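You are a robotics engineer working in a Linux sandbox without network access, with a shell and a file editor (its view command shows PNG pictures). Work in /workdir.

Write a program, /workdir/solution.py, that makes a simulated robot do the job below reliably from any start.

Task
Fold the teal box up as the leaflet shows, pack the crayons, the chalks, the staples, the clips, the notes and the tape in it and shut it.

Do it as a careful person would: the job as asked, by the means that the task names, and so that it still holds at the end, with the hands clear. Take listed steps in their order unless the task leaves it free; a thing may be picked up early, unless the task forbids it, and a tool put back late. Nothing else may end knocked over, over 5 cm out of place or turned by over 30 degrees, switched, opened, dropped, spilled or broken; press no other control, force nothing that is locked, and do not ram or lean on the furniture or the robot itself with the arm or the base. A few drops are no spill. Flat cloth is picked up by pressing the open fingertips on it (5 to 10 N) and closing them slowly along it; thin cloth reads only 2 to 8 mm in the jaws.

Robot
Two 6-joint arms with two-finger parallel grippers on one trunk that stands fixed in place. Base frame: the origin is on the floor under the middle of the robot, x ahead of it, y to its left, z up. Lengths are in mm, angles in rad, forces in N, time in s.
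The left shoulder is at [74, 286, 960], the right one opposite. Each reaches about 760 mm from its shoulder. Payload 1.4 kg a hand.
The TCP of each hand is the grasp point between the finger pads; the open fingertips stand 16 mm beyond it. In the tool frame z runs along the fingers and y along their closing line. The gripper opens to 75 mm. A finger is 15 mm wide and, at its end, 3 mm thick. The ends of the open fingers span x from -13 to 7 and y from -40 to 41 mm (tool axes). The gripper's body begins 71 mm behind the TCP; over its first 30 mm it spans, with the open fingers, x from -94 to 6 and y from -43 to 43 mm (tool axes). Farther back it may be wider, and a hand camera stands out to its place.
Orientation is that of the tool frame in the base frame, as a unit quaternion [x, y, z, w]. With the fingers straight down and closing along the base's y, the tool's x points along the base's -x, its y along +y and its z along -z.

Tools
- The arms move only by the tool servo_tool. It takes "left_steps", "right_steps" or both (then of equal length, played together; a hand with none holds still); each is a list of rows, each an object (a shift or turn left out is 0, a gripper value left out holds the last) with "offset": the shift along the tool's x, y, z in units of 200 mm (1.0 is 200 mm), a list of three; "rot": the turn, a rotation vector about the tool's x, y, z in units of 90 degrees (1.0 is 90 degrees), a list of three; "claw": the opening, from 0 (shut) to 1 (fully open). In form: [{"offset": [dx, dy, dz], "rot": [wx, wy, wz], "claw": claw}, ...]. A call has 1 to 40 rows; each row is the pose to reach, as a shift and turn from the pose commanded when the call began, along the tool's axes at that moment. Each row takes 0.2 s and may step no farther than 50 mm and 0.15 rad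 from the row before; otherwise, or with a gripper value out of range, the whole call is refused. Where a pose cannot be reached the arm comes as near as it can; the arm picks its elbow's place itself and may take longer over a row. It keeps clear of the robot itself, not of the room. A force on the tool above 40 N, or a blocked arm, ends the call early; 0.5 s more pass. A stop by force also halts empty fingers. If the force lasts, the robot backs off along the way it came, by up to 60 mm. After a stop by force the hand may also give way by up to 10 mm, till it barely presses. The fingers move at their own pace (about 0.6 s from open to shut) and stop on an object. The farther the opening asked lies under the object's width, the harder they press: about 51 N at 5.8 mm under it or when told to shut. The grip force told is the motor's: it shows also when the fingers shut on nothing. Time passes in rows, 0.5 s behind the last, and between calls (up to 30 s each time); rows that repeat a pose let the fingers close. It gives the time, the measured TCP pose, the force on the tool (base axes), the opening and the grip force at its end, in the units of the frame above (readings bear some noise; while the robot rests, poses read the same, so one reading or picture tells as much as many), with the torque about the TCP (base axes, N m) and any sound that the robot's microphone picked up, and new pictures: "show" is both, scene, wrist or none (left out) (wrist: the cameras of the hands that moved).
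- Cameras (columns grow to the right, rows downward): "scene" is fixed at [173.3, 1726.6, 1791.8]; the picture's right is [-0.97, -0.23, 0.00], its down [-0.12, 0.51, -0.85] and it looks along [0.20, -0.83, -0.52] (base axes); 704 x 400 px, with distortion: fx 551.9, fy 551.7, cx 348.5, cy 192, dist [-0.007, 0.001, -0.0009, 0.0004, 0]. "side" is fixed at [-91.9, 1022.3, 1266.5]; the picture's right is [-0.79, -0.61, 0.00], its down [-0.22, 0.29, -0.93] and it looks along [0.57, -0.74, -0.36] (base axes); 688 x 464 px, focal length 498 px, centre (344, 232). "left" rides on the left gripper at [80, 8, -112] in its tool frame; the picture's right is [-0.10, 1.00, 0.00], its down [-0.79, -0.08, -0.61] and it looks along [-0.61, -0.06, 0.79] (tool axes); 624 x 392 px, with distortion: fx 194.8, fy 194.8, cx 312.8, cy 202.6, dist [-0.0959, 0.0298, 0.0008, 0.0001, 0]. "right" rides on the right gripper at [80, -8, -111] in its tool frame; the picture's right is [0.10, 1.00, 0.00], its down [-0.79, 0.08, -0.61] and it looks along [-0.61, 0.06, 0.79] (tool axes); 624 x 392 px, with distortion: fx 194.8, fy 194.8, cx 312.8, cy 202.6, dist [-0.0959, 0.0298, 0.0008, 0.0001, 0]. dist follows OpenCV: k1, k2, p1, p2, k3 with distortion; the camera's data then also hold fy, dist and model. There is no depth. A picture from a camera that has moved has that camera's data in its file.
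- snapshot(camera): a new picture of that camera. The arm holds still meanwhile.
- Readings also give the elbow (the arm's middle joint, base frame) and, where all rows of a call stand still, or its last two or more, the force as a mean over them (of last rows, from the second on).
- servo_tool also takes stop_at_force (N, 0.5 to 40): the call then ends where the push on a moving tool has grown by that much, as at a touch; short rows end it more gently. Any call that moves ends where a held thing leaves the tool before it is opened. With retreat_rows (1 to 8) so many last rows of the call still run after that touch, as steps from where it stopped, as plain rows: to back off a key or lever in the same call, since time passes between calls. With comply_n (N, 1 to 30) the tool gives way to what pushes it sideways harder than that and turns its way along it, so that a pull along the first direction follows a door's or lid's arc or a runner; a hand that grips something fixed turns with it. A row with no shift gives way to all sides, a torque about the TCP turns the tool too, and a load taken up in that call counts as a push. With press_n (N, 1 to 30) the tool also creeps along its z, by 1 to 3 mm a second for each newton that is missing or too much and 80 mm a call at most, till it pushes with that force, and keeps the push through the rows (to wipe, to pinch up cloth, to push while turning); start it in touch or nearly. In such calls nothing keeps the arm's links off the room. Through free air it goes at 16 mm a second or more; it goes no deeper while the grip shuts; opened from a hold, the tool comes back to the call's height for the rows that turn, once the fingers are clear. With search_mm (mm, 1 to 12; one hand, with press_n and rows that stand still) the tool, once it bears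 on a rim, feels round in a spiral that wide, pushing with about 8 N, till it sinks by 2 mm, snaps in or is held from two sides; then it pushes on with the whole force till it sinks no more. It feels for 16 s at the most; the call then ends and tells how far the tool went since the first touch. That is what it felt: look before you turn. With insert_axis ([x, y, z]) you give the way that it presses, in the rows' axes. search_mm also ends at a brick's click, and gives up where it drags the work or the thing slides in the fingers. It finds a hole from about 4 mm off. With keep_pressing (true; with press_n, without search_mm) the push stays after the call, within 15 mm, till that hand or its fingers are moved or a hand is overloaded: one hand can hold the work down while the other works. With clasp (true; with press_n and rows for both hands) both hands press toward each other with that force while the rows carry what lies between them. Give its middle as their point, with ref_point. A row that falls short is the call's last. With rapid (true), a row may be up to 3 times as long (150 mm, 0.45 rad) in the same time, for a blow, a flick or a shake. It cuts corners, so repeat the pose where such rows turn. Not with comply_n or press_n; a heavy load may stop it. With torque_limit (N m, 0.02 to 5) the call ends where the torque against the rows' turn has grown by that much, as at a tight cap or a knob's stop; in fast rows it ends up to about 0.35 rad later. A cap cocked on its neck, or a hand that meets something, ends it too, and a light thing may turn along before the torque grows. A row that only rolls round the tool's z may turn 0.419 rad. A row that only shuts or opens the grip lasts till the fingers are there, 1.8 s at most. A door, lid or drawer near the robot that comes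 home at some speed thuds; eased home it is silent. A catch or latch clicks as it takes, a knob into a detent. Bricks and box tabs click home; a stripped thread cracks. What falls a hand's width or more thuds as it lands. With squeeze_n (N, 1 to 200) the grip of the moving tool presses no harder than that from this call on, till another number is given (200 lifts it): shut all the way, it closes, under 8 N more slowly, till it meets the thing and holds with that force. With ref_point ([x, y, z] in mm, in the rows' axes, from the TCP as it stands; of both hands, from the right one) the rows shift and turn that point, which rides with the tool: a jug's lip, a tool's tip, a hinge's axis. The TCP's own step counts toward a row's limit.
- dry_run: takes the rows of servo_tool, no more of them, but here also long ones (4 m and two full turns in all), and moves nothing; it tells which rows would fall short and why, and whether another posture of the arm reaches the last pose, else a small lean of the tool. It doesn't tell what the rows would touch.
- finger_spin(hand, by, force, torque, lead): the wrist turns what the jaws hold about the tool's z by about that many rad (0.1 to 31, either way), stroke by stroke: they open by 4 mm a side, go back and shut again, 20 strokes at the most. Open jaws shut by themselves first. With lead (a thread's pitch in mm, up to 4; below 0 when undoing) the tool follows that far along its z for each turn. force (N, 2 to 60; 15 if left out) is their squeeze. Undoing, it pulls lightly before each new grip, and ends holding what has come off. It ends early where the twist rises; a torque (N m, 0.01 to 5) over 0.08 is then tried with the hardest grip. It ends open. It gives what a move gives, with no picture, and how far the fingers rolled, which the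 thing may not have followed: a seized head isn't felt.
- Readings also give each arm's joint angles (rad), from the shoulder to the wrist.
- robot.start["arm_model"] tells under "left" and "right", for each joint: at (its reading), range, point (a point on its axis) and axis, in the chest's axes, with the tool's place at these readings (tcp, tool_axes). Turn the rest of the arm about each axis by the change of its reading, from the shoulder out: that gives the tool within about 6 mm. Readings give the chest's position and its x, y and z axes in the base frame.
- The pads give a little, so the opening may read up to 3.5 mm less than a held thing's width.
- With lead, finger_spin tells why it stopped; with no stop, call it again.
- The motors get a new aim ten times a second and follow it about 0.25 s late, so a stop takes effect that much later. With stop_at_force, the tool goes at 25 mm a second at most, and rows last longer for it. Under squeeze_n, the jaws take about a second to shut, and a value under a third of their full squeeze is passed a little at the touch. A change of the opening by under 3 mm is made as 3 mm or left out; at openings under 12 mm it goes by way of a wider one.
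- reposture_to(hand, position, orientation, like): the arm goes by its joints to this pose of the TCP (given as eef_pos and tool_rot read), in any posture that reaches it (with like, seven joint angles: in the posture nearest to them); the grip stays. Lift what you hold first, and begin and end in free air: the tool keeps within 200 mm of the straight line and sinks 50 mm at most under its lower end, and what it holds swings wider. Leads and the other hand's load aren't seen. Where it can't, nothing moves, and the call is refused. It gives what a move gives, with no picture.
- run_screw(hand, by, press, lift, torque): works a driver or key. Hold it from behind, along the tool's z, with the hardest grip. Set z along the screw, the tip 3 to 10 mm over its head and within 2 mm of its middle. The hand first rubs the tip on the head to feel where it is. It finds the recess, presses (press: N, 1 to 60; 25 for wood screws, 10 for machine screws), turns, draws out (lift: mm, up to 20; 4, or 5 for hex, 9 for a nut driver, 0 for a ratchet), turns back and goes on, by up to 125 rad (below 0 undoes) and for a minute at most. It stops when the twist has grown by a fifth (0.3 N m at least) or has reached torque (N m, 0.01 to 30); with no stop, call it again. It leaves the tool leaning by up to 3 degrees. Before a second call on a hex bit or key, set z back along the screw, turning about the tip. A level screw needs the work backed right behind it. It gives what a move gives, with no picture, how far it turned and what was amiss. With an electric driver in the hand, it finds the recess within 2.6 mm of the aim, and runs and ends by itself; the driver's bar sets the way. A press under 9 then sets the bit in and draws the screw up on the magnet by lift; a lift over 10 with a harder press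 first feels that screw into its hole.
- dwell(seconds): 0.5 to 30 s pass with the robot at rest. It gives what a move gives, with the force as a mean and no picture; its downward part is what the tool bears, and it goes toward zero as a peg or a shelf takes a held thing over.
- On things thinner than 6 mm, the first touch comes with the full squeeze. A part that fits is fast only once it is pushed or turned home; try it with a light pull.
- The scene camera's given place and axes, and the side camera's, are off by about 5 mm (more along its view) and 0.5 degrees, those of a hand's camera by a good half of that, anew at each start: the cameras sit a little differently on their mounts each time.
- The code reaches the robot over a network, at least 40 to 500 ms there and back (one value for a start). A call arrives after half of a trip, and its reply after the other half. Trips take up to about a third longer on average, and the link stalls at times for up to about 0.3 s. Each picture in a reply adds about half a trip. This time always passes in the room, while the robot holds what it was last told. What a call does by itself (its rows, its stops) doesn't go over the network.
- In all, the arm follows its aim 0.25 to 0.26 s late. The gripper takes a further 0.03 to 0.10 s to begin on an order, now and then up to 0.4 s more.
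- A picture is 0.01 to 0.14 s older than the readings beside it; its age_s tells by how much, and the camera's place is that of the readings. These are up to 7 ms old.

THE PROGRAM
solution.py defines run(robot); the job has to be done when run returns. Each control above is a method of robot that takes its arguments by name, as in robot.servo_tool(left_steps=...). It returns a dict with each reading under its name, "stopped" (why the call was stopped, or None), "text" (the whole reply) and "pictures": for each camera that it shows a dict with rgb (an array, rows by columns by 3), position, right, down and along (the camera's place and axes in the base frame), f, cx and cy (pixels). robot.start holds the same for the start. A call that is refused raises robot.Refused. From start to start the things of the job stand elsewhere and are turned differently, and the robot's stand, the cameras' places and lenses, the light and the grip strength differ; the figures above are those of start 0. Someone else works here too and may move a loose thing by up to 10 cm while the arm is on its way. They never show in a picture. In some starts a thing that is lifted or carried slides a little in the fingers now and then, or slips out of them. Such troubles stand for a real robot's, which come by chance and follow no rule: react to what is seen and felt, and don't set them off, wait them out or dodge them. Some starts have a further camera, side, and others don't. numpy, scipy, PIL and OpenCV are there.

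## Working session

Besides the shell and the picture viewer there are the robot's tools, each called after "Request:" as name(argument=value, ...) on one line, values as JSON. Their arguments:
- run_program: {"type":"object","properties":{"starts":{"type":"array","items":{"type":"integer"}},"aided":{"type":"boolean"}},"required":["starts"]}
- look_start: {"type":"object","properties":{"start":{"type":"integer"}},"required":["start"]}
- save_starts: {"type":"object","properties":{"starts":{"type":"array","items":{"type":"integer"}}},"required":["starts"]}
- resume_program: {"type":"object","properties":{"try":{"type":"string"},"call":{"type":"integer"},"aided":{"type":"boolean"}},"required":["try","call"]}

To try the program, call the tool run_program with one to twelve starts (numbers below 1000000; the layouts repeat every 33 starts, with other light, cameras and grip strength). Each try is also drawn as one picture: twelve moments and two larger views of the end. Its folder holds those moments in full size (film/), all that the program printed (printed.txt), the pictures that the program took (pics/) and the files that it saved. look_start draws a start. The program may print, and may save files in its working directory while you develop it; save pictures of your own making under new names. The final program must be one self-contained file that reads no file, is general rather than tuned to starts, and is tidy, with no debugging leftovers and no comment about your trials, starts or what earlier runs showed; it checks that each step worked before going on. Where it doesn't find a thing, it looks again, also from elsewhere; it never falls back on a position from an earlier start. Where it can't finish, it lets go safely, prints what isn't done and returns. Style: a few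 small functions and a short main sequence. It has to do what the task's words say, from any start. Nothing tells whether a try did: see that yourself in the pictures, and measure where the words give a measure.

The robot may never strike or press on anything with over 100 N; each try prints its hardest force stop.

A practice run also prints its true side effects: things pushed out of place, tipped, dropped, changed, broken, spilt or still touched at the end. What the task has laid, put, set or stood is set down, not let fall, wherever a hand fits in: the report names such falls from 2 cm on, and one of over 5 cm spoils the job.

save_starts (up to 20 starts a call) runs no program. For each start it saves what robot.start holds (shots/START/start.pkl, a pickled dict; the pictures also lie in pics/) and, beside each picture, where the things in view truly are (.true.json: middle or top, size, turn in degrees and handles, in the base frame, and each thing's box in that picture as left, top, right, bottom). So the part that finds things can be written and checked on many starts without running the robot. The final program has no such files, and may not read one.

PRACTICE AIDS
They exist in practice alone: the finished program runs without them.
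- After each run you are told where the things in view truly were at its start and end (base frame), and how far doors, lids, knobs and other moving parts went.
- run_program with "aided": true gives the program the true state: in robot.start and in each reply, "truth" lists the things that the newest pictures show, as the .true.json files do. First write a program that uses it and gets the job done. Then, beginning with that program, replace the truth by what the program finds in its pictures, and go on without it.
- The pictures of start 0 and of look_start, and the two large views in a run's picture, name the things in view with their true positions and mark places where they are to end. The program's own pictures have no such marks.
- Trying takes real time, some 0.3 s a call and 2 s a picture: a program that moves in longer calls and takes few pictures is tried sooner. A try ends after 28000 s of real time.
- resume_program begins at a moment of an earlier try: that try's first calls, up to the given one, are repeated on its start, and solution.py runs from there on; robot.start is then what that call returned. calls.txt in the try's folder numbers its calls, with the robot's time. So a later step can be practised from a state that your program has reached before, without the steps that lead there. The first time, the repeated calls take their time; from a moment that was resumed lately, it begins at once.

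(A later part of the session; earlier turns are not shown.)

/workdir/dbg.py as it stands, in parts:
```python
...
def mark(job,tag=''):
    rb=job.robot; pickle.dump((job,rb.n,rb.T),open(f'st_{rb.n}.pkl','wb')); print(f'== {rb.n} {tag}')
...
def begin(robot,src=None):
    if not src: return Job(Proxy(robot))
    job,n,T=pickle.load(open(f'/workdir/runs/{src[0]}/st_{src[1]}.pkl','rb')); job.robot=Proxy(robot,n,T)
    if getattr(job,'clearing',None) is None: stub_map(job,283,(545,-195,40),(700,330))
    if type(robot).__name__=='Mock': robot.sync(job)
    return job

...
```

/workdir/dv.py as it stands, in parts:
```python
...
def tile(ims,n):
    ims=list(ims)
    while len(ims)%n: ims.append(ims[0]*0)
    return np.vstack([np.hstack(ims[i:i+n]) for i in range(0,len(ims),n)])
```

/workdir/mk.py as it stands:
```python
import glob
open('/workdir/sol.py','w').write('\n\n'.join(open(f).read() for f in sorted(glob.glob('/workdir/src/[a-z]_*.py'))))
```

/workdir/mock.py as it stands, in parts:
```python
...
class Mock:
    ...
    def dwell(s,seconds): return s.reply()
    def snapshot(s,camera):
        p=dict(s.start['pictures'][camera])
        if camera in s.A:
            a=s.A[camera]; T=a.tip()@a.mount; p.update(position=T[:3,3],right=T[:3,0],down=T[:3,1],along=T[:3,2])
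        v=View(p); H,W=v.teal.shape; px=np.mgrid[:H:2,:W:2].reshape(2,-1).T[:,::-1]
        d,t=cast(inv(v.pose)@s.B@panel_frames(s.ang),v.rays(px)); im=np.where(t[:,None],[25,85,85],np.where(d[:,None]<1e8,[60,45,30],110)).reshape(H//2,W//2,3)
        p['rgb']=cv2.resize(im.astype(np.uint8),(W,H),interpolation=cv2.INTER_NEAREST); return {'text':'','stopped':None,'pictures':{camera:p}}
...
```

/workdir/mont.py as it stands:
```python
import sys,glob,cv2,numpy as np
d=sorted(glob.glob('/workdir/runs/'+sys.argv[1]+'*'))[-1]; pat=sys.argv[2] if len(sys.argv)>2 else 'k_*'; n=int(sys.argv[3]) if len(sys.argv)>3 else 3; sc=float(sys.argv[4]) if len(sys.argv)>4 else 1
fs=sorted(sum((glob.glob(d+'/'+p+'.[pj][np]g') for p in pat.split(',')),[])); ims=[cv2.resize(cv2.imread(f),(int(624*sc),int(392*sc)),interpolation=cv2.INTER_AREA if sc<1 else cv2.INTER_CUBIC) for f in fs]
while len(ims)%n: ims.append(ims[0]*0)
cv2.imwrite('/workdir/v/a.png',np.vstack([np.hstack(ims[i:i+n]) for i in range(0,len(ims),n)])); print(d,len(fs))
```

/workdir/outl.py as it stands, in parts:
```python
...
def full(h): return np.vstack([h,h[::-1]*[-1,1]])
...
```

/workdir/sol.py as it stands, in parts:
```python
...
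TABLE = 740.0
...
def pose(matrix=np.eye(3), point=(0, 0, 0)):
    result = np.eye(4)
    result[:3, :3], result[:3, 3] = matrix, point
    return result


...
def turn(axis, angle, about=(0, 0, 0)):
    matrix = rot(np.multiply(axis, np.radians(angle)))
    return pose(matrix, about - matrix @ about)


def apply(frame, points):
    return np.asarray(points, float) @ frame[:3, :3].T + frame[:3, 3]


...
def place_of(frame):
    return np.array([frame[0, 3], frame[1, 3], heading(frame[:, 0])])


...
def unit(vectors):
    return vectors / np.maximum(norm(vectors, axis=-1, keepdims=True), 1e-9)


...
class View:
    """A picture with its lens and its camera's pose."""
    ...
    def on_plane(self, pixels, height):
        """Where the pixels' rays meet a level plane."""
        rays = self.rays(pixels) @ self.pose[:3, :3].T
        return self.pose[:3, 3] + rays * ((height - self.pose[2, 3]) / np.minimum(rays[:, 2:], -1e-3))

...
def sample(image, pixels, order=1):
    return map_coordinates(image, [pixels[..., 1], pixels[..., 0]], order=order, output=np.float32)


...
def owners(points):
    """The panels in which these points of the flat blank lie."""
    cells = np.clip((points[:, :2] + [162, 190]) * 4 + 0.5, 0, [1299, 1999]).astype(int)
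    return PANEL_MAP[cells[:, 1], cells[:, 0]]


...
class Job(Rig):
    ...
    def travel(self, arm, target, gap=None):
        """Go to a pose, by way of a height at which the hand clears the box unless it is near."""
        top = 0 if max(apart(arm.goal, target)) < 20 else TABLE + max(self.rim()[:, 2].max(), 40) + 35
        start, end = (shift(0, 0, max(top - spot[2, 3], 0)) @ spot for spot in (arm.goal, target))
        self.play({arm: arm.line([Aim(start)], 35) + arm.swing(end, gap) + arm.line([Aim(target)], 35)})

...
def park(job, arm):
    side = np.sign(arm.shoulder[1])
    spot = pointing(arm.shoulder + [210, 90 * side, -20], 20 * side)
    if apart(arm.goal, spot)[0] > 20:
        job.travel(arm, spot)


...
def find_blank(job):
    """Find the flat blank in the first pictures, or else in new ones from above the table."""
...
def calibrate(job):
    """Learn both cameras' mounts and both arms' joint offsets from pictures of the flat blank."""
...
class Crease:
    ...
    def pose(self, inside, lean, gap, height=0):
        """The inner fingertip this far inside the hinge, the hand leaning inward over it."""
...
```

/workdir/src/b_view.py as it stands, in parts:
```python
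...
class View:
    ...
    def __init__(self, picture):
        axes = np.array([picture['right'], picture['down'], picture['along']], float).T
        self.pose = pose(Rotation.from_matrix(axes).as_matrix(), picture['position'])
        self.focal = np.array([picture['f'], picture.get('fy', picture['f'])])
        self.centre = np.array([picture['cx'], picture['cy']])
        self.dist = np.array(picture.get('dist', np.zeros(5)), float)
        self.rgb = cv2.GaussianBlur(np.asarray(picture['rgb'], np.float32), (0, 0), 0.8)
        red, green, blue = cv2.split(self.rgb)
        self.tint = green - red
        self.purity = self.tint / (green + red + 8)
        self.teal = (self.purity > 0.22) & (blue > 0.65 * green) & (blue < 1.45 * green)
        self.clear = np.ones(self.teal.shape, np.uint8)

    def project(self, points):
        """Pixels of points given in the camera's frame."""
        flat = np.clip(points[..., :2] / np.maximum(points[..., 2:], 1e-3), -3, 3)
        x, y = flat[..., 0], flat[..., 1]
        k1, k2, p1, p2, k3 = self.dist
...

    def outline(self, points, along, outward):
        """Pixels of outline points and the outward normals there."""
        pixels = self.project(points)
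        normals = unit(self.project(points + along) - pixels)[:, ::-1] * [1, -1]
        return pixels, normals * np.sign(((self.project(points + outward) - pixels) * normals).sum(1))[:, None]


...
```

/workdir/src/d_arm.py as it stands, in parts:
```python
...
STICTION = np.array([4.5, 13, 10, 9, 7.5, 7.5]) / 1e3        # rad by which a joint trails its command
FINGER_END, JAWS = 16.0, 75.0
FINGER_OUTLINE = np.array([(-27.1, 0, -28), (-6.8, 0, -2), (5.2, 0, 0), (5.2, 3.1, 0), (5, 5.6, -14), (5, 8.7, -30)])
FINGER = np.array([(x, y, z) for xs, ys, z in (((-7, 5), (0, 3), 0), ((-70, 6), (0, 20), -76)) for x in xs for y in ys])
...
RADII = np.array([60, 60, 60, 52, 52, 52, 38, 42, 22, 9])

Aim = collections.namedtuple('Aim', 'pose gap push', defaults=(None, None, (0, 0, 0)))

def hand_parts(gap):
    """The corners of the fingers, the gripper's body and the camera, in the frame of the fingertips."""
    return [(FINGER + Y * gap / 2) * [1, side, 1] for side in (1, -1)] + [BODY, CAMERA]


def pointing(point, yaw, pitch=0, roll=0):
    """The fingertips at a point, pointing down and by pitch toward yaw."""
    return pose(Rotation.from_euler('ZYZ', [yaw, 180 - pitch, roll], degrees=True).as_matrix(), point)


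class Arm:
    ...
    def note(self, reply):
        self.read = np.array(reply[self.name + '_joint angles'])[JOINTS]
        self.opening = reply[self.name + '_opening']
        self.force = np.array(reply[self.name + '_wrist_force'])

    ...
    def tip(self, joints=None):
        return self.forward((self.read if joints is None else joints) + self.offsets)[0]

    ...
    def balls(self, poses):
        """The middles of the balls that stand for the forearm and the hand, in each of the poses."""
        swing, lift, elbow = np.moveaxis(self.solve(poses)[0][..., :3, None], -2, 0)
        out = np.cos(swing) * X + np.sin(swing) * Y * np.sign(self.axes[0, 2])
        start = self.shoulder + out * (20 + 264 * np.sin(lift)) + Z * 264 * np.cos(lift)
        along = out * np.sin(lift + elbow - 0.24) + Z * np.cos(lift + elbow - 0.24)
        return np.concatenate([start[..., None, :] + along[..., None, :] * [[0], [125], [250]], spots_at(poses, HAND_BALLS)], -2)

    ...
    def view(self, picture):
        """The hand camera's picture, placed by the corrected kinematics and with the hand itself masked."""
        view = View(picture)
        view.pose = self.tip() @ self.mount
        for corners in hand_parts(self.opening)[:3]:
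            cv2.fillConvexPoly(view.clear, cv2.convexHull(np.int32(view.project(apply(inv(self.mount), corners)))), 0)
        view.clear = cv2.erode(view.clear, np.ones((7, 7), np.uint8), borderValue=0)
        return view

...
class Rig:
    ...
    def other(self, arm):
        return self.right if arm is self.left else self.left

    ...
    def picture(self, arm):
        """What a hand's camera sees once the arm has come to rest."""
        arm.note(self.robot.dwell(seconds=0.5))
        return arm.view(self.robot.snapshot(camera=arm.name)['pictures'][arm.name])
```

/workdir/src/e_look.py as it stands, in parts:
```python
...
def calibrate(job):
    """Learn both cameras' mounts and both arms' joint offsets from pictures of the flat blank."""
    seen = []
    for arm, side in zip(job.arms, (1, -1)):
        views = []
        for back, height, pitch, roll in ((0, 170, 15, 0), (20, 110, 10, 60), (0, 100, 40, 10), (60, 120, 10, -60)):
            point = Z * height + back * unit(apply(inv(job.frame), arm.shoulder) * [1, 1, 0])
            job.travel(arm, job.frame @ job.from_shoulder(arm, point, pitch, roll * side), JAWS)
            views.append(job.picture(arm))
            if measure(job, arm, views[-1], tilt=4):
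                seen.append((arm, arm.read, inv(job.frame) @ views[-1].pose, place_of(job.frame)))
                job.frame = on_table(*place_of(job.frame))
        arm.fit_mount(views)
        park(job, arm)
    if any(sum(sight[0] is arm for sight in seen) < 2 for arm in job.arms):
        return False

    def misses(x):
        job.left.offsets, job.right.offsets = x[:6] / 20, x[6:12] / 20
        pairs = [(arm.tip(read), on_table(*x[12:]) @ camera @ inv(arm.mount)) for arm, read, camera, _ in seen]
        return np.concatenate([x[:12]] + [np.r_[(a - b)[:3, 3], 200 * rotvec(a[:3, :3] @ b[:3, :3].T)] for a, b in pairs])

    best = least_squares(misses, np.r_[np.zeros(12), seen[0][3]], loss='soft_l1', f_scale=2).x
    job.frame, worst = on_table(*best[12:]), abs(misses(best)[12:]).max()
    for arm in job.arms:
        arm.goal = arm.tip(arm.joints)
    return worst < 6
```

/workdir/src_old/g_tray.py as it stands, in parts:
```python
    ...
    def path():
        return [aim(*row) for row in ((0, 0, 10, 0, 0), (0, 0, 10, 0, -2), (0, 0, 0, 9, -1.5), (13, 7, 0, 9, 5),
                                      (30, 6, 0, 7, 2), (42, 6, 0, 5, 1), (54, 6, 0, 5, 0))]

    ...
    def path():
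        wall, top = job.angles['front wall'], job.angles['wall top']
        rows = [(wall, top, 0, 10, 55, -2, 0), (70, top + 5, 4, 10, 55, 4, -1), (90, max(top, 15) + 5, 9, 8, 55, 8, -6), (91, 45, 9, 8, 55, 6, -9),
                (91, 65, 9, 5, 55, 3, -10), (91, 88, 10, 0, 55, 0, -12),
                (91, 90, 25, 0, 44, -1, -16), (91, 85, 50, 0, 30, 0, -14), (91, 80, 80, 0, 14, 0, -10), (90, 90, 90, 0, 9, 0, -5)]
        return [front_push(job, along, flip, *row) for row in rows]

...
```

```bash
cd /workdir; python3 - <<'E'
p='src/b_view.py'; s=open(p).read()
s=s.replace("""        self.clear = np.ones(self.teal.shape, np.uint8)
""","""        self.clear = np.ones(self.teal.shape, np.uint8)
        bright = self.rgb.max(2)
        grey = np.ptp(self.rgb, axis=2) <= 0.2 * bright
        white = np.median(self.rgb[grey & (bright >= np.percentile(bright[grey], 70))], 0)
        self.hue, self.colour, self.value = cv2.split(cv2.cvtColor(self.rgb / white, cv2.COLOR_RGB2HSV))
""")
s=s.replace("""    def outline(self, points""","""    def hide(self, pixels, margin=3):
        \"\"\"Leave the hull of these pixels out of all measuring.\"\"\"
        hull = cv2.convexHull(np.int32(pixels))
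        cv2.fillConvexPoly(self.clear, hull, 0)
        cv2.polylines(self.clear, [hull], True, 0, 2 * margin)

    def outline(self, points""")
s=s.replace("""        self.clear = np.ones(self.teal.shape, np.uint8)
""","""        self.clear = np.pad(np.ones(np.subtract(self.teal.shape, 6), np.uint8), 3)
""")
open(p,'w').write(s)
p='src/d_arm.py'; s=open(p).read()
s=s.replace("""            cv2.fillConvexPoly(view.clear, cv2.convexHull(np.int32(view.project(apply(inv(self.mount), corners)))), 0)
        view.clear = cv2.erode(view.clear, np.ones((7, 7), np.uint8), borderValue=0)
""","""            view.hide(view.project(apply(inv(self.mount), corners)))
""")
s=s.replace("""        return arm.view(self.robot.snapshot(camera=arm.name)['pictures'][arm.name])
""","""        view, other = arm.view(self.robot.snapshot(camera=arm.name)['pictures'][arm.name]), self.other(arm)
        other.note(reply)
        parts = [apply(other.tip(), corners) for corners in hand_parts(other.opening)]
        parts += [middle + radius * 0.9 * CUBE for middle, radius in zip(other.balls(other.tip()), RADII[:5])]
        for corners in (apply(inv(view.pose), corners) for corners in parts):
            if corners[:, 2].min() > 10:
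                view.hide(view.project(corners))
        return view
""").replace("""        arm.note(self.robot.dwell(seconds=0.5))
        view, other""","""        reply = self.robot.dwell(seconds=0.5)
        arm.note(reply)
        view, other""")
s=s.replace("Aim = collections","CUBE = np.array(list(itertools.product((-1, 1), repeat=3)))\n\nAim = collections").replace("22, 9])\n\nCUBE","22, 9])\nCUBE")
open(p,'w').write(s)
E
cat > src/e_map.py <<'E'
# ---------------------------------------------------------------- the table

MAP_CORNER, MAP_CELL, MAP_SHAPE = np.array([0, -600]), 4, (250, 350)


def survey(job):
    """Pictures of the whole table, from high above it."""
    views = []
    for arm, looks in ((job.left, ((40, 25), (0, 0), (-15, 30))), (job.right, ((30, 0), (10, 30), (-20, 20)))):
        park(job, job.other(arm))
        for yaw, pitch in looks:
            job.travel(arm, pointing(arm.shoulder + apply(turn(Z, yaw), [260 + 3 * pitch, 0, 40]), yaw, pitch), JAWS)
            views.append(job.picture(arm))
    park(job, job.right)
    return views
E
python3 mk.py
cat > solution.py <<'E'
import sys; sys.path.insert(0,'/workdir')
from dbg import *
def run(robot):
    job=begin(robot); rb=job.robot; VERB[0]=0
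    find_blank(job); print('cal',calibrate(job),place_of(job.frame),[np.degrees(a.offsets) for a in job.arms])
    V=survey(job)
    pickle.dump(([(np.uint8(v.rgb.round()),v.pose,v.focal,v.centre,v.dist,v.clear) for v in V],job.frame,rb.T),open('survey.pkl','wb')); mark(job)
E
python3 mock.py 15 2>&1 | tail -3; grep -n "def fast" -A3 mock.py; sed -n 1,12p lay2.py
```

```text
    seen.append((arm, arm.read, inv(job.frame) @ views[-1].pose, place_of(job.frame)))
                                                 ^^^^^^^^^^^^^^
AttributeError: 'NoneType' object has no attribute 'pose'
39:def fast():
40-    import dbg
41-    sol.measure=dbg.measure=oracle; TRACE[0]=0; sol.Rig.picture=lambda s,a:None; sol.mark=dbg.mark=lambda *a:None
42-if __name__=='__main__':
from dv import *
import sys
ims=[]
for s in map(int,sys.argv[1:]):
    T=truth(s); 
    c=loadpic(f'shots/{s}/pics/000_scene.png')
    W=np.linalg.inv(boxT(0,0,-90))
    im=np.ascontiguousarray(rectify(c,W@camT(c),-900,500,0,1100,.26,0))
    im=np.clip(im*(130/np.percentile(im,80)),0,255).astype(np.uint8)
    P=lambda x,y:(int((900-y)*.26),int((1100-x)*.26))
    for x in range(100,1100,100): cv2.line(im,P(x,900),P(x,880),(255,0,0))
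    cv2.circle(im,P(60,300),4,(255,0,0),-1); cv2.circle(im,P(60,-300),4,(255,0,0),-1)
```

Request:
run_program(starts=[0,4,8,11], aided=true)

```text
start 0: the program ran to its end; ended at 80 s after 46 calls; force stops 0; side effects: none; picture: runs/074_start0/film.png
truly, at the start (base frame, mm): teal box middle [463.0, 122.0, 741.0], turned -69.0 degrees; crayons middle [338.0, -229.0, 761.0], turned 61.0 degrees; teal box inside top [465.0, 122.0, 743.0], turned -69.0 degrees; chalks middle [392.0, -133.0, 761.0], turned 61.0 degrees; staples middle [415.0, -272.0, 760.0], turned 61.0 degrees; clips middle [469.0, -176.0, 761.0], turned 61.0 degrees; notes middle [491.0, -315.0, 761.0], turned 61.0 degrees; tape middle [546.0, -219.0, 761.0], turned 61.0 degrees; teal box inner wall middle [325.0, 69.0, 741.0], turned to 0.0 degrees (shut 90.0, open 0.0); teal box wall top middle [349.0, 78.0, 741.0], turned to -0.0 degrees (shut 90.0, open 0.0); teal box front wall middle [373.0, 87.0, 741.0], turned to -0.0 degrees (shut 90.0, open 0.0); teal box right front ear middle [417.0, -34.0, 741.0], turned to -0.0 degrees (shut 90.0, open 0.0); teal box left front ear middle [325.0, 206.0, 741.0], turned to -0.0 degrees (shut 90.0, open 0.0); teal box right side middle [510.0, 1.0, 741.0], turned to 0.0 degrees (shut 90.0, open 0.0); teal box left side middle [417.0, 242.0, 741.0], turned to 0.0 degrees (shut 90.0, open 0.0); order board middle [442.0, -224.0, 746.0], turned 61.0 degrees
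truly, at the end (base frame, mm): teal box middle [463.0, 122.0, 741.0], turned -69.0 degrees; crayons middle [338.0, -229.0, 761.0], turned 61.0 degrees; teal box inside top [465.0, 122.0, 743.0], turned -69.0 degrees; chalks middle [392.0, -133.0, 761.0], turned 61.0 degrees; staples middle [415.0, -272.0, 760.0], turned 61.0 degrees; clips middle [469.0, -176.0, 761.0], turned 61.0 degrees; notes middle [491.0, -315.0, 761.0], turned 61.0 degrees; tape middle [546.0, -219.0, 761.0], turned 61.0 degrees; teal box left front ear middle [325.0, 206.0, 741.0], turned to -0.0 degrees (shut 90.0, open 0.0); order board middle [442.0, -224.0, 746.0], turned 61.0 degrees; teal box left side middle [417.0, 242.0, 741.0], turned to 0.0 degrees (shut 90.0, open 0.0); teal box left back ear middle [507.0, 276.0, 741.0], turned to 0.0 degrees (shut 90.0, open 0.0); teal box front wall middle [373.0, 87.0, 741.0], turned to -0.0 degrees (shut 90.0, open 0.0); teal box wall top middle [349.0, 78.0, 741.0], turned to -0.0 degrees (shut 90.0, open 0.0); teal box inner wall middle [325.0, 69.0, 741.0], turned to 0.0 degrees (shut 90.0, open 0.0); teal box left lid wing middle [599.0, 301.0, 741.0], turned to 0.0 degrees (shut 90.0, open 0.0)
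truly, parts that move: teal box inner wall turns from 90 (shut) to 0 (open) degrees: 0 at the start, 0 to 0 on the way, 0 at the end; teal box wall top turns from 90 (shut) to 0 (open) degrees: -0 at the start, -0 to -0 on the way, -0 at the end; teal box front wall turns from 90 (shut) to 0 (open) degrees: -0 at the start, -0 to -0 on the way, -0 at the end; teal box right front ear turns from 90 (shut) to 0 (open) degrees: -0 at the start, -0 to -0 on the way, -0 at the end; teal box left front ear turns from 90 (shut) to 0 (open) degrees: -0 at the start, -0 to -0 on the way, -0 at the end; teal box right side turns from 90 (shut) to 0 (open) degrees: 0 at the start, 0 to 0 on the way, 0 at the end; teal box left side turns from 90 (shut) to 0 (open) degrees: 0 at the start, 0 to 0 on the way, 0 at the end; teal box back wall turns from 90 (shut) to 0 (open) degrees: -0 at the start, -0 to -0 on the way, -0 at the end
cal True [471.2 106.9 -71.2] [array([ 1.9, -1.2,  0.9, -4.1, -1.2, -2.2]), array([-1.4,  0.9, -0.4,  1.7,  1.3, -7.5])]
== 46

start 4: the program ran to its end; ended at 74 s after 46 calls; force stops 0; side effects: none; picture: runs/074_start4/film.png
truly, at the start (base frame, mm): teal box middle [342.0, 160.0, 741.0], turned 15.0 degrees; crayons middle [503.0, -194.0, 761.0], turned -133.0 degrees; teal box inside top [341.0, 162.0, 743.0], turned 15.0 degrees; chalks middle [428.0, -274.0, 761.0], turned -133.0 degrees; staples middle [439.0, -134.0, 760.0], turned -133.0 degrees; clips middle [364.0, -214.0, 761.0], turned -133.0 degrees; notes middle [375.0, -74.0, 761.0], turned -133.0 degrees; tape middle [300.0, -154.0, 761.0], turned -133.0 degrees; teal box front wall middle [366.0, 67.0, 741.0], turned to -0.0 degrees (shut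 90.0, open 0.0); teal box wall top middle [373.0, 42.0, 741.0], turned to -0.0 degrees (shut 90.0, open 0.0); teal box left side middle [217.0, 128.0, 741.0], turned to 0.0 degrees (shut 90.0, open 0.0); teal box left front ear middle [242.0, 32.0, 741.0], turned to -0.0 degrees (shut 90.0, open 0.0); teal box inner wall middle [379.0, 17.0, 741.0], turned to -0.0 degrees (shut 90.0, open 0.0); teal box back wall middle [317.0, 254.0, 741.0], turned to -0.0 degrees (shut 90.0, open 0.0); teal box left back ear middle [193.0, 221.0, 741.0], turned to 0.0 degrees (shut 90.0, open 0.0); teal box right side middle [467.0, 193.0, 741.0], turned to 0.0 degrees (shut 90.0, open 0.0)
truly, at the end (base frame, mm): teal box middle [342.0, 160.0, 741.0], turned 15.0 degrees; crayons middle [503.0, -194.0, 761.0], turned -133.0 degrees; teal box inside top [341.0, 162.0, 743.0], turned 15.0 degrees; chalks middle [428.0, -274.0, 761.0], turned -133.0 degrees; staples middle [439.0, -134.0, 760.0], turned -133.0 degrees; clips middle [364.0, -214.0, 761.0], turned -133.0 degrees; notes middle [375.0, -74.0, 761.0], turned -133.0 degrees; tape middle [300.0, -154.0, 761.0], turned -133.0 degrees; teal box lid flap middle [272.0, 427.0, 741.0], turned to 0.0 degrees (shut 90.0, open 0.0); teal box lid middle [294.0, 343.0, 741.0], turned to -0.0 degrees (shut 90.0, open 0.0); teal box left lid wing middle [178.0, 315.0, 741.0], turned to 0.0 degrees (shut 90.0, open 0.0); teal box right lid wing middle [409.0, 375.0, 741.0], turned to 0.0 degrees (shut 90.0, open 0.0); teal box back wall middle [317.0, 254.0, 741.0], turned to -0.0 degrees (shut 90.0, open 0.0); teal box left back ear middle [193.0, 221.0, 741.0], turned to 0.0 degrees (shut 90.0, open 0.0); teal box right back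 ear middle [442.0, 286.0, 741.0], turned to 0.0 degrees (shut 90.0, open 0.0); order board middle [401.0, -174.0, 746.0], turned -133.0 degrees
truly, parts that move: teal box front wall turns from 90 (shut) to 0 (open) degrees: -0 at the start, -0 to -0 on the way, -0 at the end; teal box wall top turns from 90 (shut) to 0 (open) degrees: -0 at the start, -0 to -0 on the way, -0 at the end; teal box left side turns from 90 (shut) to 0 (open) degrees: 0 at the start, 0 to 0 on the way, 0 at the end; teal box left front ear turns from 90 (shut) to 0 (open) degrees: -0 at the start, -0 to -0 on the way, -0 at the end; teal box inner wall turns from 90 (shut) to 0 (open) degrees: -0 at the start, -0 to -0 on the way, -0 at the end; teal box back wall turns from 90 (shut) to 0 (open) degrees: -0 at the start, -0 to -0 on the way, -0 at the end; teal box left back ear turns from 90 (shut) to 0 (open) degrees: 0 at the start, 0 to 0 on the way, 0 at the end; teal box right side turns from 90 (shut) to 0 (open) degrees: 0 at the start, 0 to 0 on the way, 0 at the end
cal True [338.9 157.1  14. ] [array([-0.1, -1. ,  0.9, -0. , -1.1,  1.1]), array([ 0.2,  0.6, -0. ,  2.5,  3.2, -1.4])]
== 46

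start 8: the program ran to its end; ended at 95 s after 46 calls; force stops 0; side effects: none; picture: runs/074_start8/film.png
truly, at the start (base frame, mm): teal box middle [283.0, 97.0, 741.0], turned -91.0 degrees; crayons middle [351.0, -266.0, 761.0], turned 90.0 degrees; teal box inside top [284.0, 97.0, 743.0], turned -91.0 degrees; chalks middle [351.0, -156.0, 761.0], turned 90.0 degrees; staples middle [439.0, -266.0, 760.0], turned 90.0 degrees; clips middle [439.0, -156.0, 761.0], turned 90.0 degrees; notes middle [527.0, -265.0, 761.0], turned 90.0 degrees; tape middle [527.0, -155.0, 761.0], turned 90.0 degrees; teal box right side middle [281.0, -32.0, 741.0], turned to 0.0 degrees (shut 90.0, open 0.0); teal box front wall middle [186.0, 99.0, 741.0], turned to -0.0 degrees (shut 90.0, open 0.0); teal box right front ear middle [182.0, -30.0, 741.0], turned to -0.0 degrees (shut 90.0, open 0.0); order board middle [439.0, -211.0, 746.0], turned 90.0 degrees; teal box back wall middle [379.0, 96.0, 741.0], turned to -0.0 degrees (shut 90.0, open 0.0); teal box right back ear middle [377.0, -33.0, 741.0], turned to 0.0 degrees (shut 90.0, open 0.0); teal box wall top middle [160.0, 99.0, 741.0], turned to -0.0 degrees (shut 90.0, open 0.0); teal box inner wall middle [135.0, 99.0, 741.0], turned to -0.0 degrees (shut 90.0, open 0.0)
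truly, at the end (base frame, mm): teal box middle [283.0, 97.0, 741.0], turned -91.0 degrees; crayons middle [351.0, -266.0, 761.0], turned 90.0 degrees; teal box inside top [284.0, 97.0, 743.0], turned -91.0 degrees; chalks middle [351.0, -156.0, 761.0], turned 90.0 degrees; staples middle [439.0, -266.0, 760.0], turned 90.0 degrees; clips middle [439.0, -156.0, 761.0], turned 90.0 degrees; notes middle [527.0, -265.0, 761.0], turned 90.0 degrees; tape middle [527.0, -155.0, 761.0], turned 90.0 degrees; teal box left side middle [284.0, 227.0, 741.0], turned to 0.0 degrees (shut 90.0, open 0.0); teal box left front ear middle [185.0, 228.0, 741.0], turned to -0.0 degrees (shut 90.0, open 0.0); teal box left back ear middle [381.0, 225.0, 741.0], turned to 0.0 degrees (shut 90.0, open 0.0); order board middle [439.0, -211.0, 746.0], turned 90.0 degrees; teal box left lid wing middle [475.0, 214.0, 741.0], turned to 0.0 degrees (shut 90.0, open 0.0); leaflet middle [608.0, 462.0, 873.0], turned -89.0 degrees; teal box front wall middle [186.0, 99.0, 741.0], turned to -0.0 degrees (shut 90.0, open 0.0); teal box wall top middle [160.0, 99.0, 741.0], turned to -0.0 degrees (shut 90.0, open 0.0)
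truly, parts that move: teal box right side turns from 90 (shut) to 0 (open) degrees: 0 at the start, 0 to 0 on the way, 0 at the end; teal box front wall turns from 90 (shut) to 0 (open) degrees: -0 at the start, -0 to -0 on the way, -0 at the end; teal box right front ear turns from 90 (shut) to 0 (open) degrees: -0 at the start, -0 to -0 on the way, -0 at the end; teal box back wall turns from 90 (shut) to 0 (open) degrees: -0 at the start, -0 to -0 on the way, -0 at the end; teal box right back ear turns from 90 (shut) to 0 (open) degrees: 0 at the start, 0 to 0 on the way, 0 at the end; teal box wall top turns from 90 (shut) to 0 (open) degrees: -0 at the start, -0 to -0 on the way, -0 at the end; teal box inner wall turns from 90 (shut) to 0 (open) degrees: -0 at the start, -0 to -0 on the way, -0 at the end; teal box left side turns from 90 (shut) to 0 (open) degrees: 0 at the start, 0 to 0 on the way, 0 at the end
3 seel BAD 0.77/0.08 d[0. 0. 0.] |  box 283,97,741 -91 t0
9 seel BAD 0.54/0.03 d[0. 0. 0.] |  box 283,97,741 -91 t0
12 seel BAD 0.40/0.28 d[0. 0. 0.] |  box 283,97,741 -91 t0
16 seer BAD 0.75/0.09 d[0. 0. 0.] |  box 283,97,741 -91 t0
25 seer BAD 0.69/0.18 d[0. 0. 0.] |  box 283,97,741 -91 t0
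cal False [290.1 111.9 -93.2] [array([0., 0., 0., 0., 0., 0.]), array([0., 0., 0., 0., 0., 0.])]
== 46

start 11: the program ran to its end; ended at 78 s after 46 calls; force stops 0; side effects: none; picture: runs/074_start11/film.png
truly, at the start (base frame, mm): teal box middle [421.0, 146.0, 741.0], turned -106.0 degrees; crayons middle [587.0, -310.0, 761.0], turned -179.0 degrees; teal box inside top [422.0, 145.0, 743.0], turned -106.0 degrees; chalks middle [477.0, -311.0, 761.0], turned -179.0 degrees; staples middle [586.0, -222.0, 760.0], turned -179.0 degrees; clips middle [476.0, -223.0, 761.0], turned -179.0 degrees; notes middle [585.0, -134.0, 761.0], turned -179.0 degrees; tape middle [475.0, -135.0, 761.0], turned -179.0 degrees; teal box right front ear middle [289.0, 50.0, 741.0], turned to -0.0 degrees (shut 90.0, open 0.0); teal box right side middle [384.0, 22.0, 741.0], turned to 0.0 degrees (shut 90.0, open 0.0); teal box wall top middle [303.0, 180.0, 741.0], turned to -0.0 degrees (shut 90.0, open 0.0); teal box front wall middle [328.0, 173.0, 741.0], turned to -0.0 degrees (shut 90.0, open 0.0); teal box inner wall middle [278.0, 187.0, 741.0], turned to -0.0 degrees (shut 90.0, open 0.0); teal box right back ear middle [477.0, -5.0, 741.0], turned to 0.0 degrees (shut 90.0, open 0.0); teal box back wall middle [513.0, 118.0, 741.0], turned to -0.0 degrees (shut 90.0, open 0.0); teal box left front ear middle [362.0, 297.0, 741.0], turned to -0.0 degrees (shut 90.0, open 0.0)
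truly, at the end (base frame, mm): teal box middle [421.0, 146.0, 741.0], turned -106.0 degrees; crayons middle [587.0, -310.0, 761.0], turned -179.0 degrees; teal box inside top [422.0, 145.0, 743.0], turned -106.0 degrees; chalks middle [477.0, -311.0, 761.0], turned -179.0 degrees; staples middle [586.0, -222.0, 760.0], turned -179.0 degrees; clips middle [476.0, -223.0, 761.0], turned -179.0 degrees; notes middle [585.0, -134.0, 761.0], turned -179.0 degrees; tape middle [475.0, -135.0, 761.0], turned -179.0 degrees; teal box left front ear middle [362.0, 297.0, 741.0], turned to -0.0 degrees (shut 90.0, open 0.0); teal box inner wall middle [278.0, 187.0, 741.0], turned to -0.0 degrees (shut 90.0, open 0.0); teal box wall top middle [303.0, 180.0, 741.0], turned to -0.0 degrees (shut 90.0, open 0.0); teal box left side middle [457.0, 270.0, 741.0], turned to 0.0 degrees (shut 90.0, open 0.0); teal box front wall middle [328.0, 173.0, 741.0], turned to -0.0 degrees (shut 90.0, open 0.0); order board middle [531.0, -222.0, 746.0], turned -179.0 degrees; teal box left back ear middle [549.0, 242.0, 741.0], turned to 0.0 degrees (shut 90.0, open 0.0); teal box right front ear middle [289.0, 50.0, 741.0], turned to -0.0 degrees (shut 90.0, open 0.0)
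truly, parts that move: teal box right front ear turns from 90 (shut) to 0 (open) degrees: -0 at the start, -0 to -0 on the way, -0 at the end; teal box right side turns from 90 (shut) to 0 (open) degrees: 0 at the start, 0 to 0 on the way, 0 at the end; teal box wall top turns from 90 (shut) to 0 (open) degrees: -0 at the start, -0 to -0 on the way, -0 at the end; teal box front wall turns from 90 (shut) to 0 (open) degrees: -0 at the start, -0 to -0 on the way, -0 at the end; teal box inner wall turns from 90 (shut) to 0 (open) degrees: -0 at the start, -0 to -0 on the way, -0 at the end; teal box right back ear turns from 90 (shut) to 0 (open) degrees: 0 at the start, 0 to 0 on the way, 0 at the end; teal box back wall turns from 90 (shut) to 0 (open) degrees: -0 at the start, -0 to -0 on the way, -0 at the end; teal box left front ear turns from 90 (shut) to 0 (open) degrees: -0 at the start, -0 to -0 on the way, -0 at the end
cal True [ 419.3  142.7 -106.6] [array([-0.8, -1.2,  1.2, -0.6, -2.7,  2.6]), array([-0.4,  0.8, -0.6,  2.3,  1.5, -1.8])]
== 46
```

```bash
cd /workdir; python3 mont.py 074_start8 'k_*' 3 0.66
```

```text
/workdir/runs/074_start8 8
```

View /workdir/v/a.png

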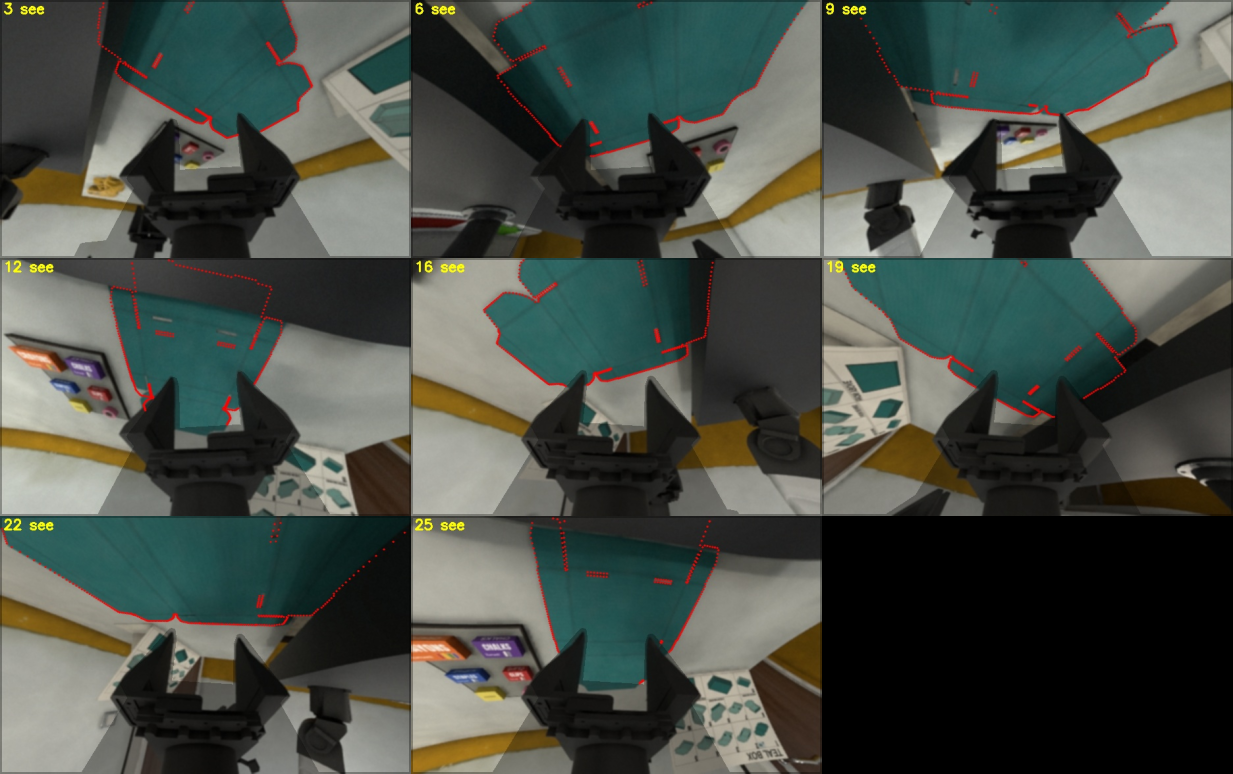

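```bash
cd /workdir; python3 - <<'E'
p='src/d_arm.py'; s=open(p).read()
s=s.replace("""            view.hide(view.project(apply(inv(self.mount), corners)))
        return view
""","""            view.hide(view.project(apply(inv(self.mount), corners)))
        pixels = np.argwhere(view.clear[::8, ::8])[:, ::-1] * 8
        for height in (level for level in PLATFORM_LEVELS if level < view.pose[2, 3]):
            for x, y in pixels[view.on_plane(pixels, height)[:, 0] < PLATFORM_FRONT]:
                view.clear[max(y - 6, 0):y + 7, max(x - 6, 0):x + 7] = 0
        return view
""").replace("and with the hand itself masked","and with the robot itself masked")
s=s.replace("FINGER_END, JAWS = 16.0, 75.0\n","PLATFORM_FRONT, PLATFORM_LEVELS = 140, (845, 905)             # what the arms stand on\nFINGER_END, JAWS = 16.0, 75.0\n")
open(p,'w').write(s)
p='src/e_look.py'; s=open(p).read()
s=s.replace("""            point = Z * height + back * unit(apply(inv(job.frame), arm.shoulder) * [1, 1, 0])
""","""            point = np.maximum(job.frame[:3, 3], [400, -np.inf, 0]) + Z * height
            point = apply(inv(job.frame), point + back * unit((arm.shoulder - point) * [1, 1, 0]))
""")
open(p,'w').write(s)
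E
cat >> src/e_map.py <<'E'


def bare(view):
    """Where a picture shows something like the bare table: grey, bright and smooth."""
    shade = cv2.GaussianBlur(np.log(view.value + 0.1), (0, 0), 1.2)
    return (view.colour < 0.1) & (view.value > 0.6) & (np.hypot(*np.gradient(shade)) < 0.017)


def map_table(job, views):
    """Find the table's front edge, and how far each spot is from the things that stand round the box."""
    cells = np.dstack([*np.indices(MAP_SHAPE) * MAP_CELL + MAP_CORNER[:, None, None], np.full(MAP_SHAPE, TABLE)])
    votes = np.zeros(MAP_SHAPE)
    for view in views:
        points = apply(inv(view.pose), cells)
        sight = points[..., 2] > 0.45 * norm(points, axis=-1)
        votes += sample(np.where(bare(view), 1.0, -1.0) * view.clear, view.project(points), 0) * sight / norm(points, axis=-1) ** 2
    card = np.uint8(owners(apply(inv(job.frame), cells).reshape(-1, 3)).reshape(MAP_SHAPE) < 255)
    card = cv2.distanceTransform(1 - card, cv2.DIST_L2, 5) * MAP_CELL < 14
    share = ((votes > 0) & ~card).sum(1) / np.maximum(((votes != 0) & ~card).sum(1), 20)
    first = np.argmax(np.convolve(share > 0.5, np.ones(10), 'valid') == 10)
    free = np.uint8((votes > 0) | card | (np.arange(MAP_SHAPE[0]) < first + 4)[:, None])
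    free = cv2.morphologyEx(free, cv2.MORPH_OPEN, cv2.getStructuringElement(cv2.MORPH_ELLIPSE, (15, 15)))
    parts = cv2.connectedComponents(free, connectivity=4)[1]
    job.edge = MAP_CORNER[0] + MAP_CELL * (first - 1)
    job.clearing = cv2.distanceTransform(np.uint8(parts == parts[0, 0]), cv2.DIST_L2, 5) * MAP_CELL
    return votes
E
python3 mk.py; cat > tmap.py <<'E'
from dbg import *
import glob
def load(f):
    V,frame,T=pickle.load(open(f,'rb')); out=[]
    for rgb,P,fo,c,d,clear in V:
        cv2_blur=cv2.GaussianBlur; cv2.GaussianBlur=lambda a,*k:a
        v=View(dict(rgb=rgb,right=P[:3,0],down=P[:3,1],along=P[:3,2],position=P[:3,3],f=fo[0],fy=fo[1],cx=c[0],cy=c[1],dist=d)); cv2.GaussianBlur=cv2_blur; v.clear=clear; out.append(v)
    return out,frame,T
if __name__=='__main__':
  ims=[]
  for f in sys.argv[1:]:
    V,frame,T=load(f); job=type('J',(),{})(); job.frame=frame; votes=map_table(job,V)
    cells = np.dstack([*np.indices(MAP_SHAPE) * MAP_CELL + MAP_CORNER[:, None, None], np.full(MAP_SHAPE, TABLE)])
    acc=np.zeros((*MAP_SHAPE,3)); w=np.zeros(MAP_SHAPE)+1e-20
    for v in V:
        p=apply(inv(v.pose),cells); px=v.project(p); k=sample(v.clear,px,0)*(p[...,2]>.45*norm(p,axis=-1))/norm(p,axis=-1)**6; w+=k
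        acc+=np.dstack([sample(v.rgb[...,c],px) for c in (2,1,0)])*k[...,None]
    im=np.uint8(np.clip(acc/w[...,None]*1.4,0,255)); im[(job.clearing>0)&(job.clearing<=5)]=(0,0,255); im[int(job.edge/4)]=(255,0,0)
    vv=np.uint8(np.dstack([np.sign(votes)*100+128]*3)); ims.append(np.hstack([im[::-1,::-1],vv[::-1,::-1]])); print(f,job.edge)
  cv2.imwrite('v/a.png',dv.tile(ims,2) if (dv:=__import__('dv')) else 0)
E
python3 tmap.py runs/074_start*/survey.pkl
```

```text
runs/074_start0/survey.pkl 252
runs/074_start11/survey.pkl 240
runs/074_start4/survey.pkl 192
runs/074_start8/survey.pkl 192
```

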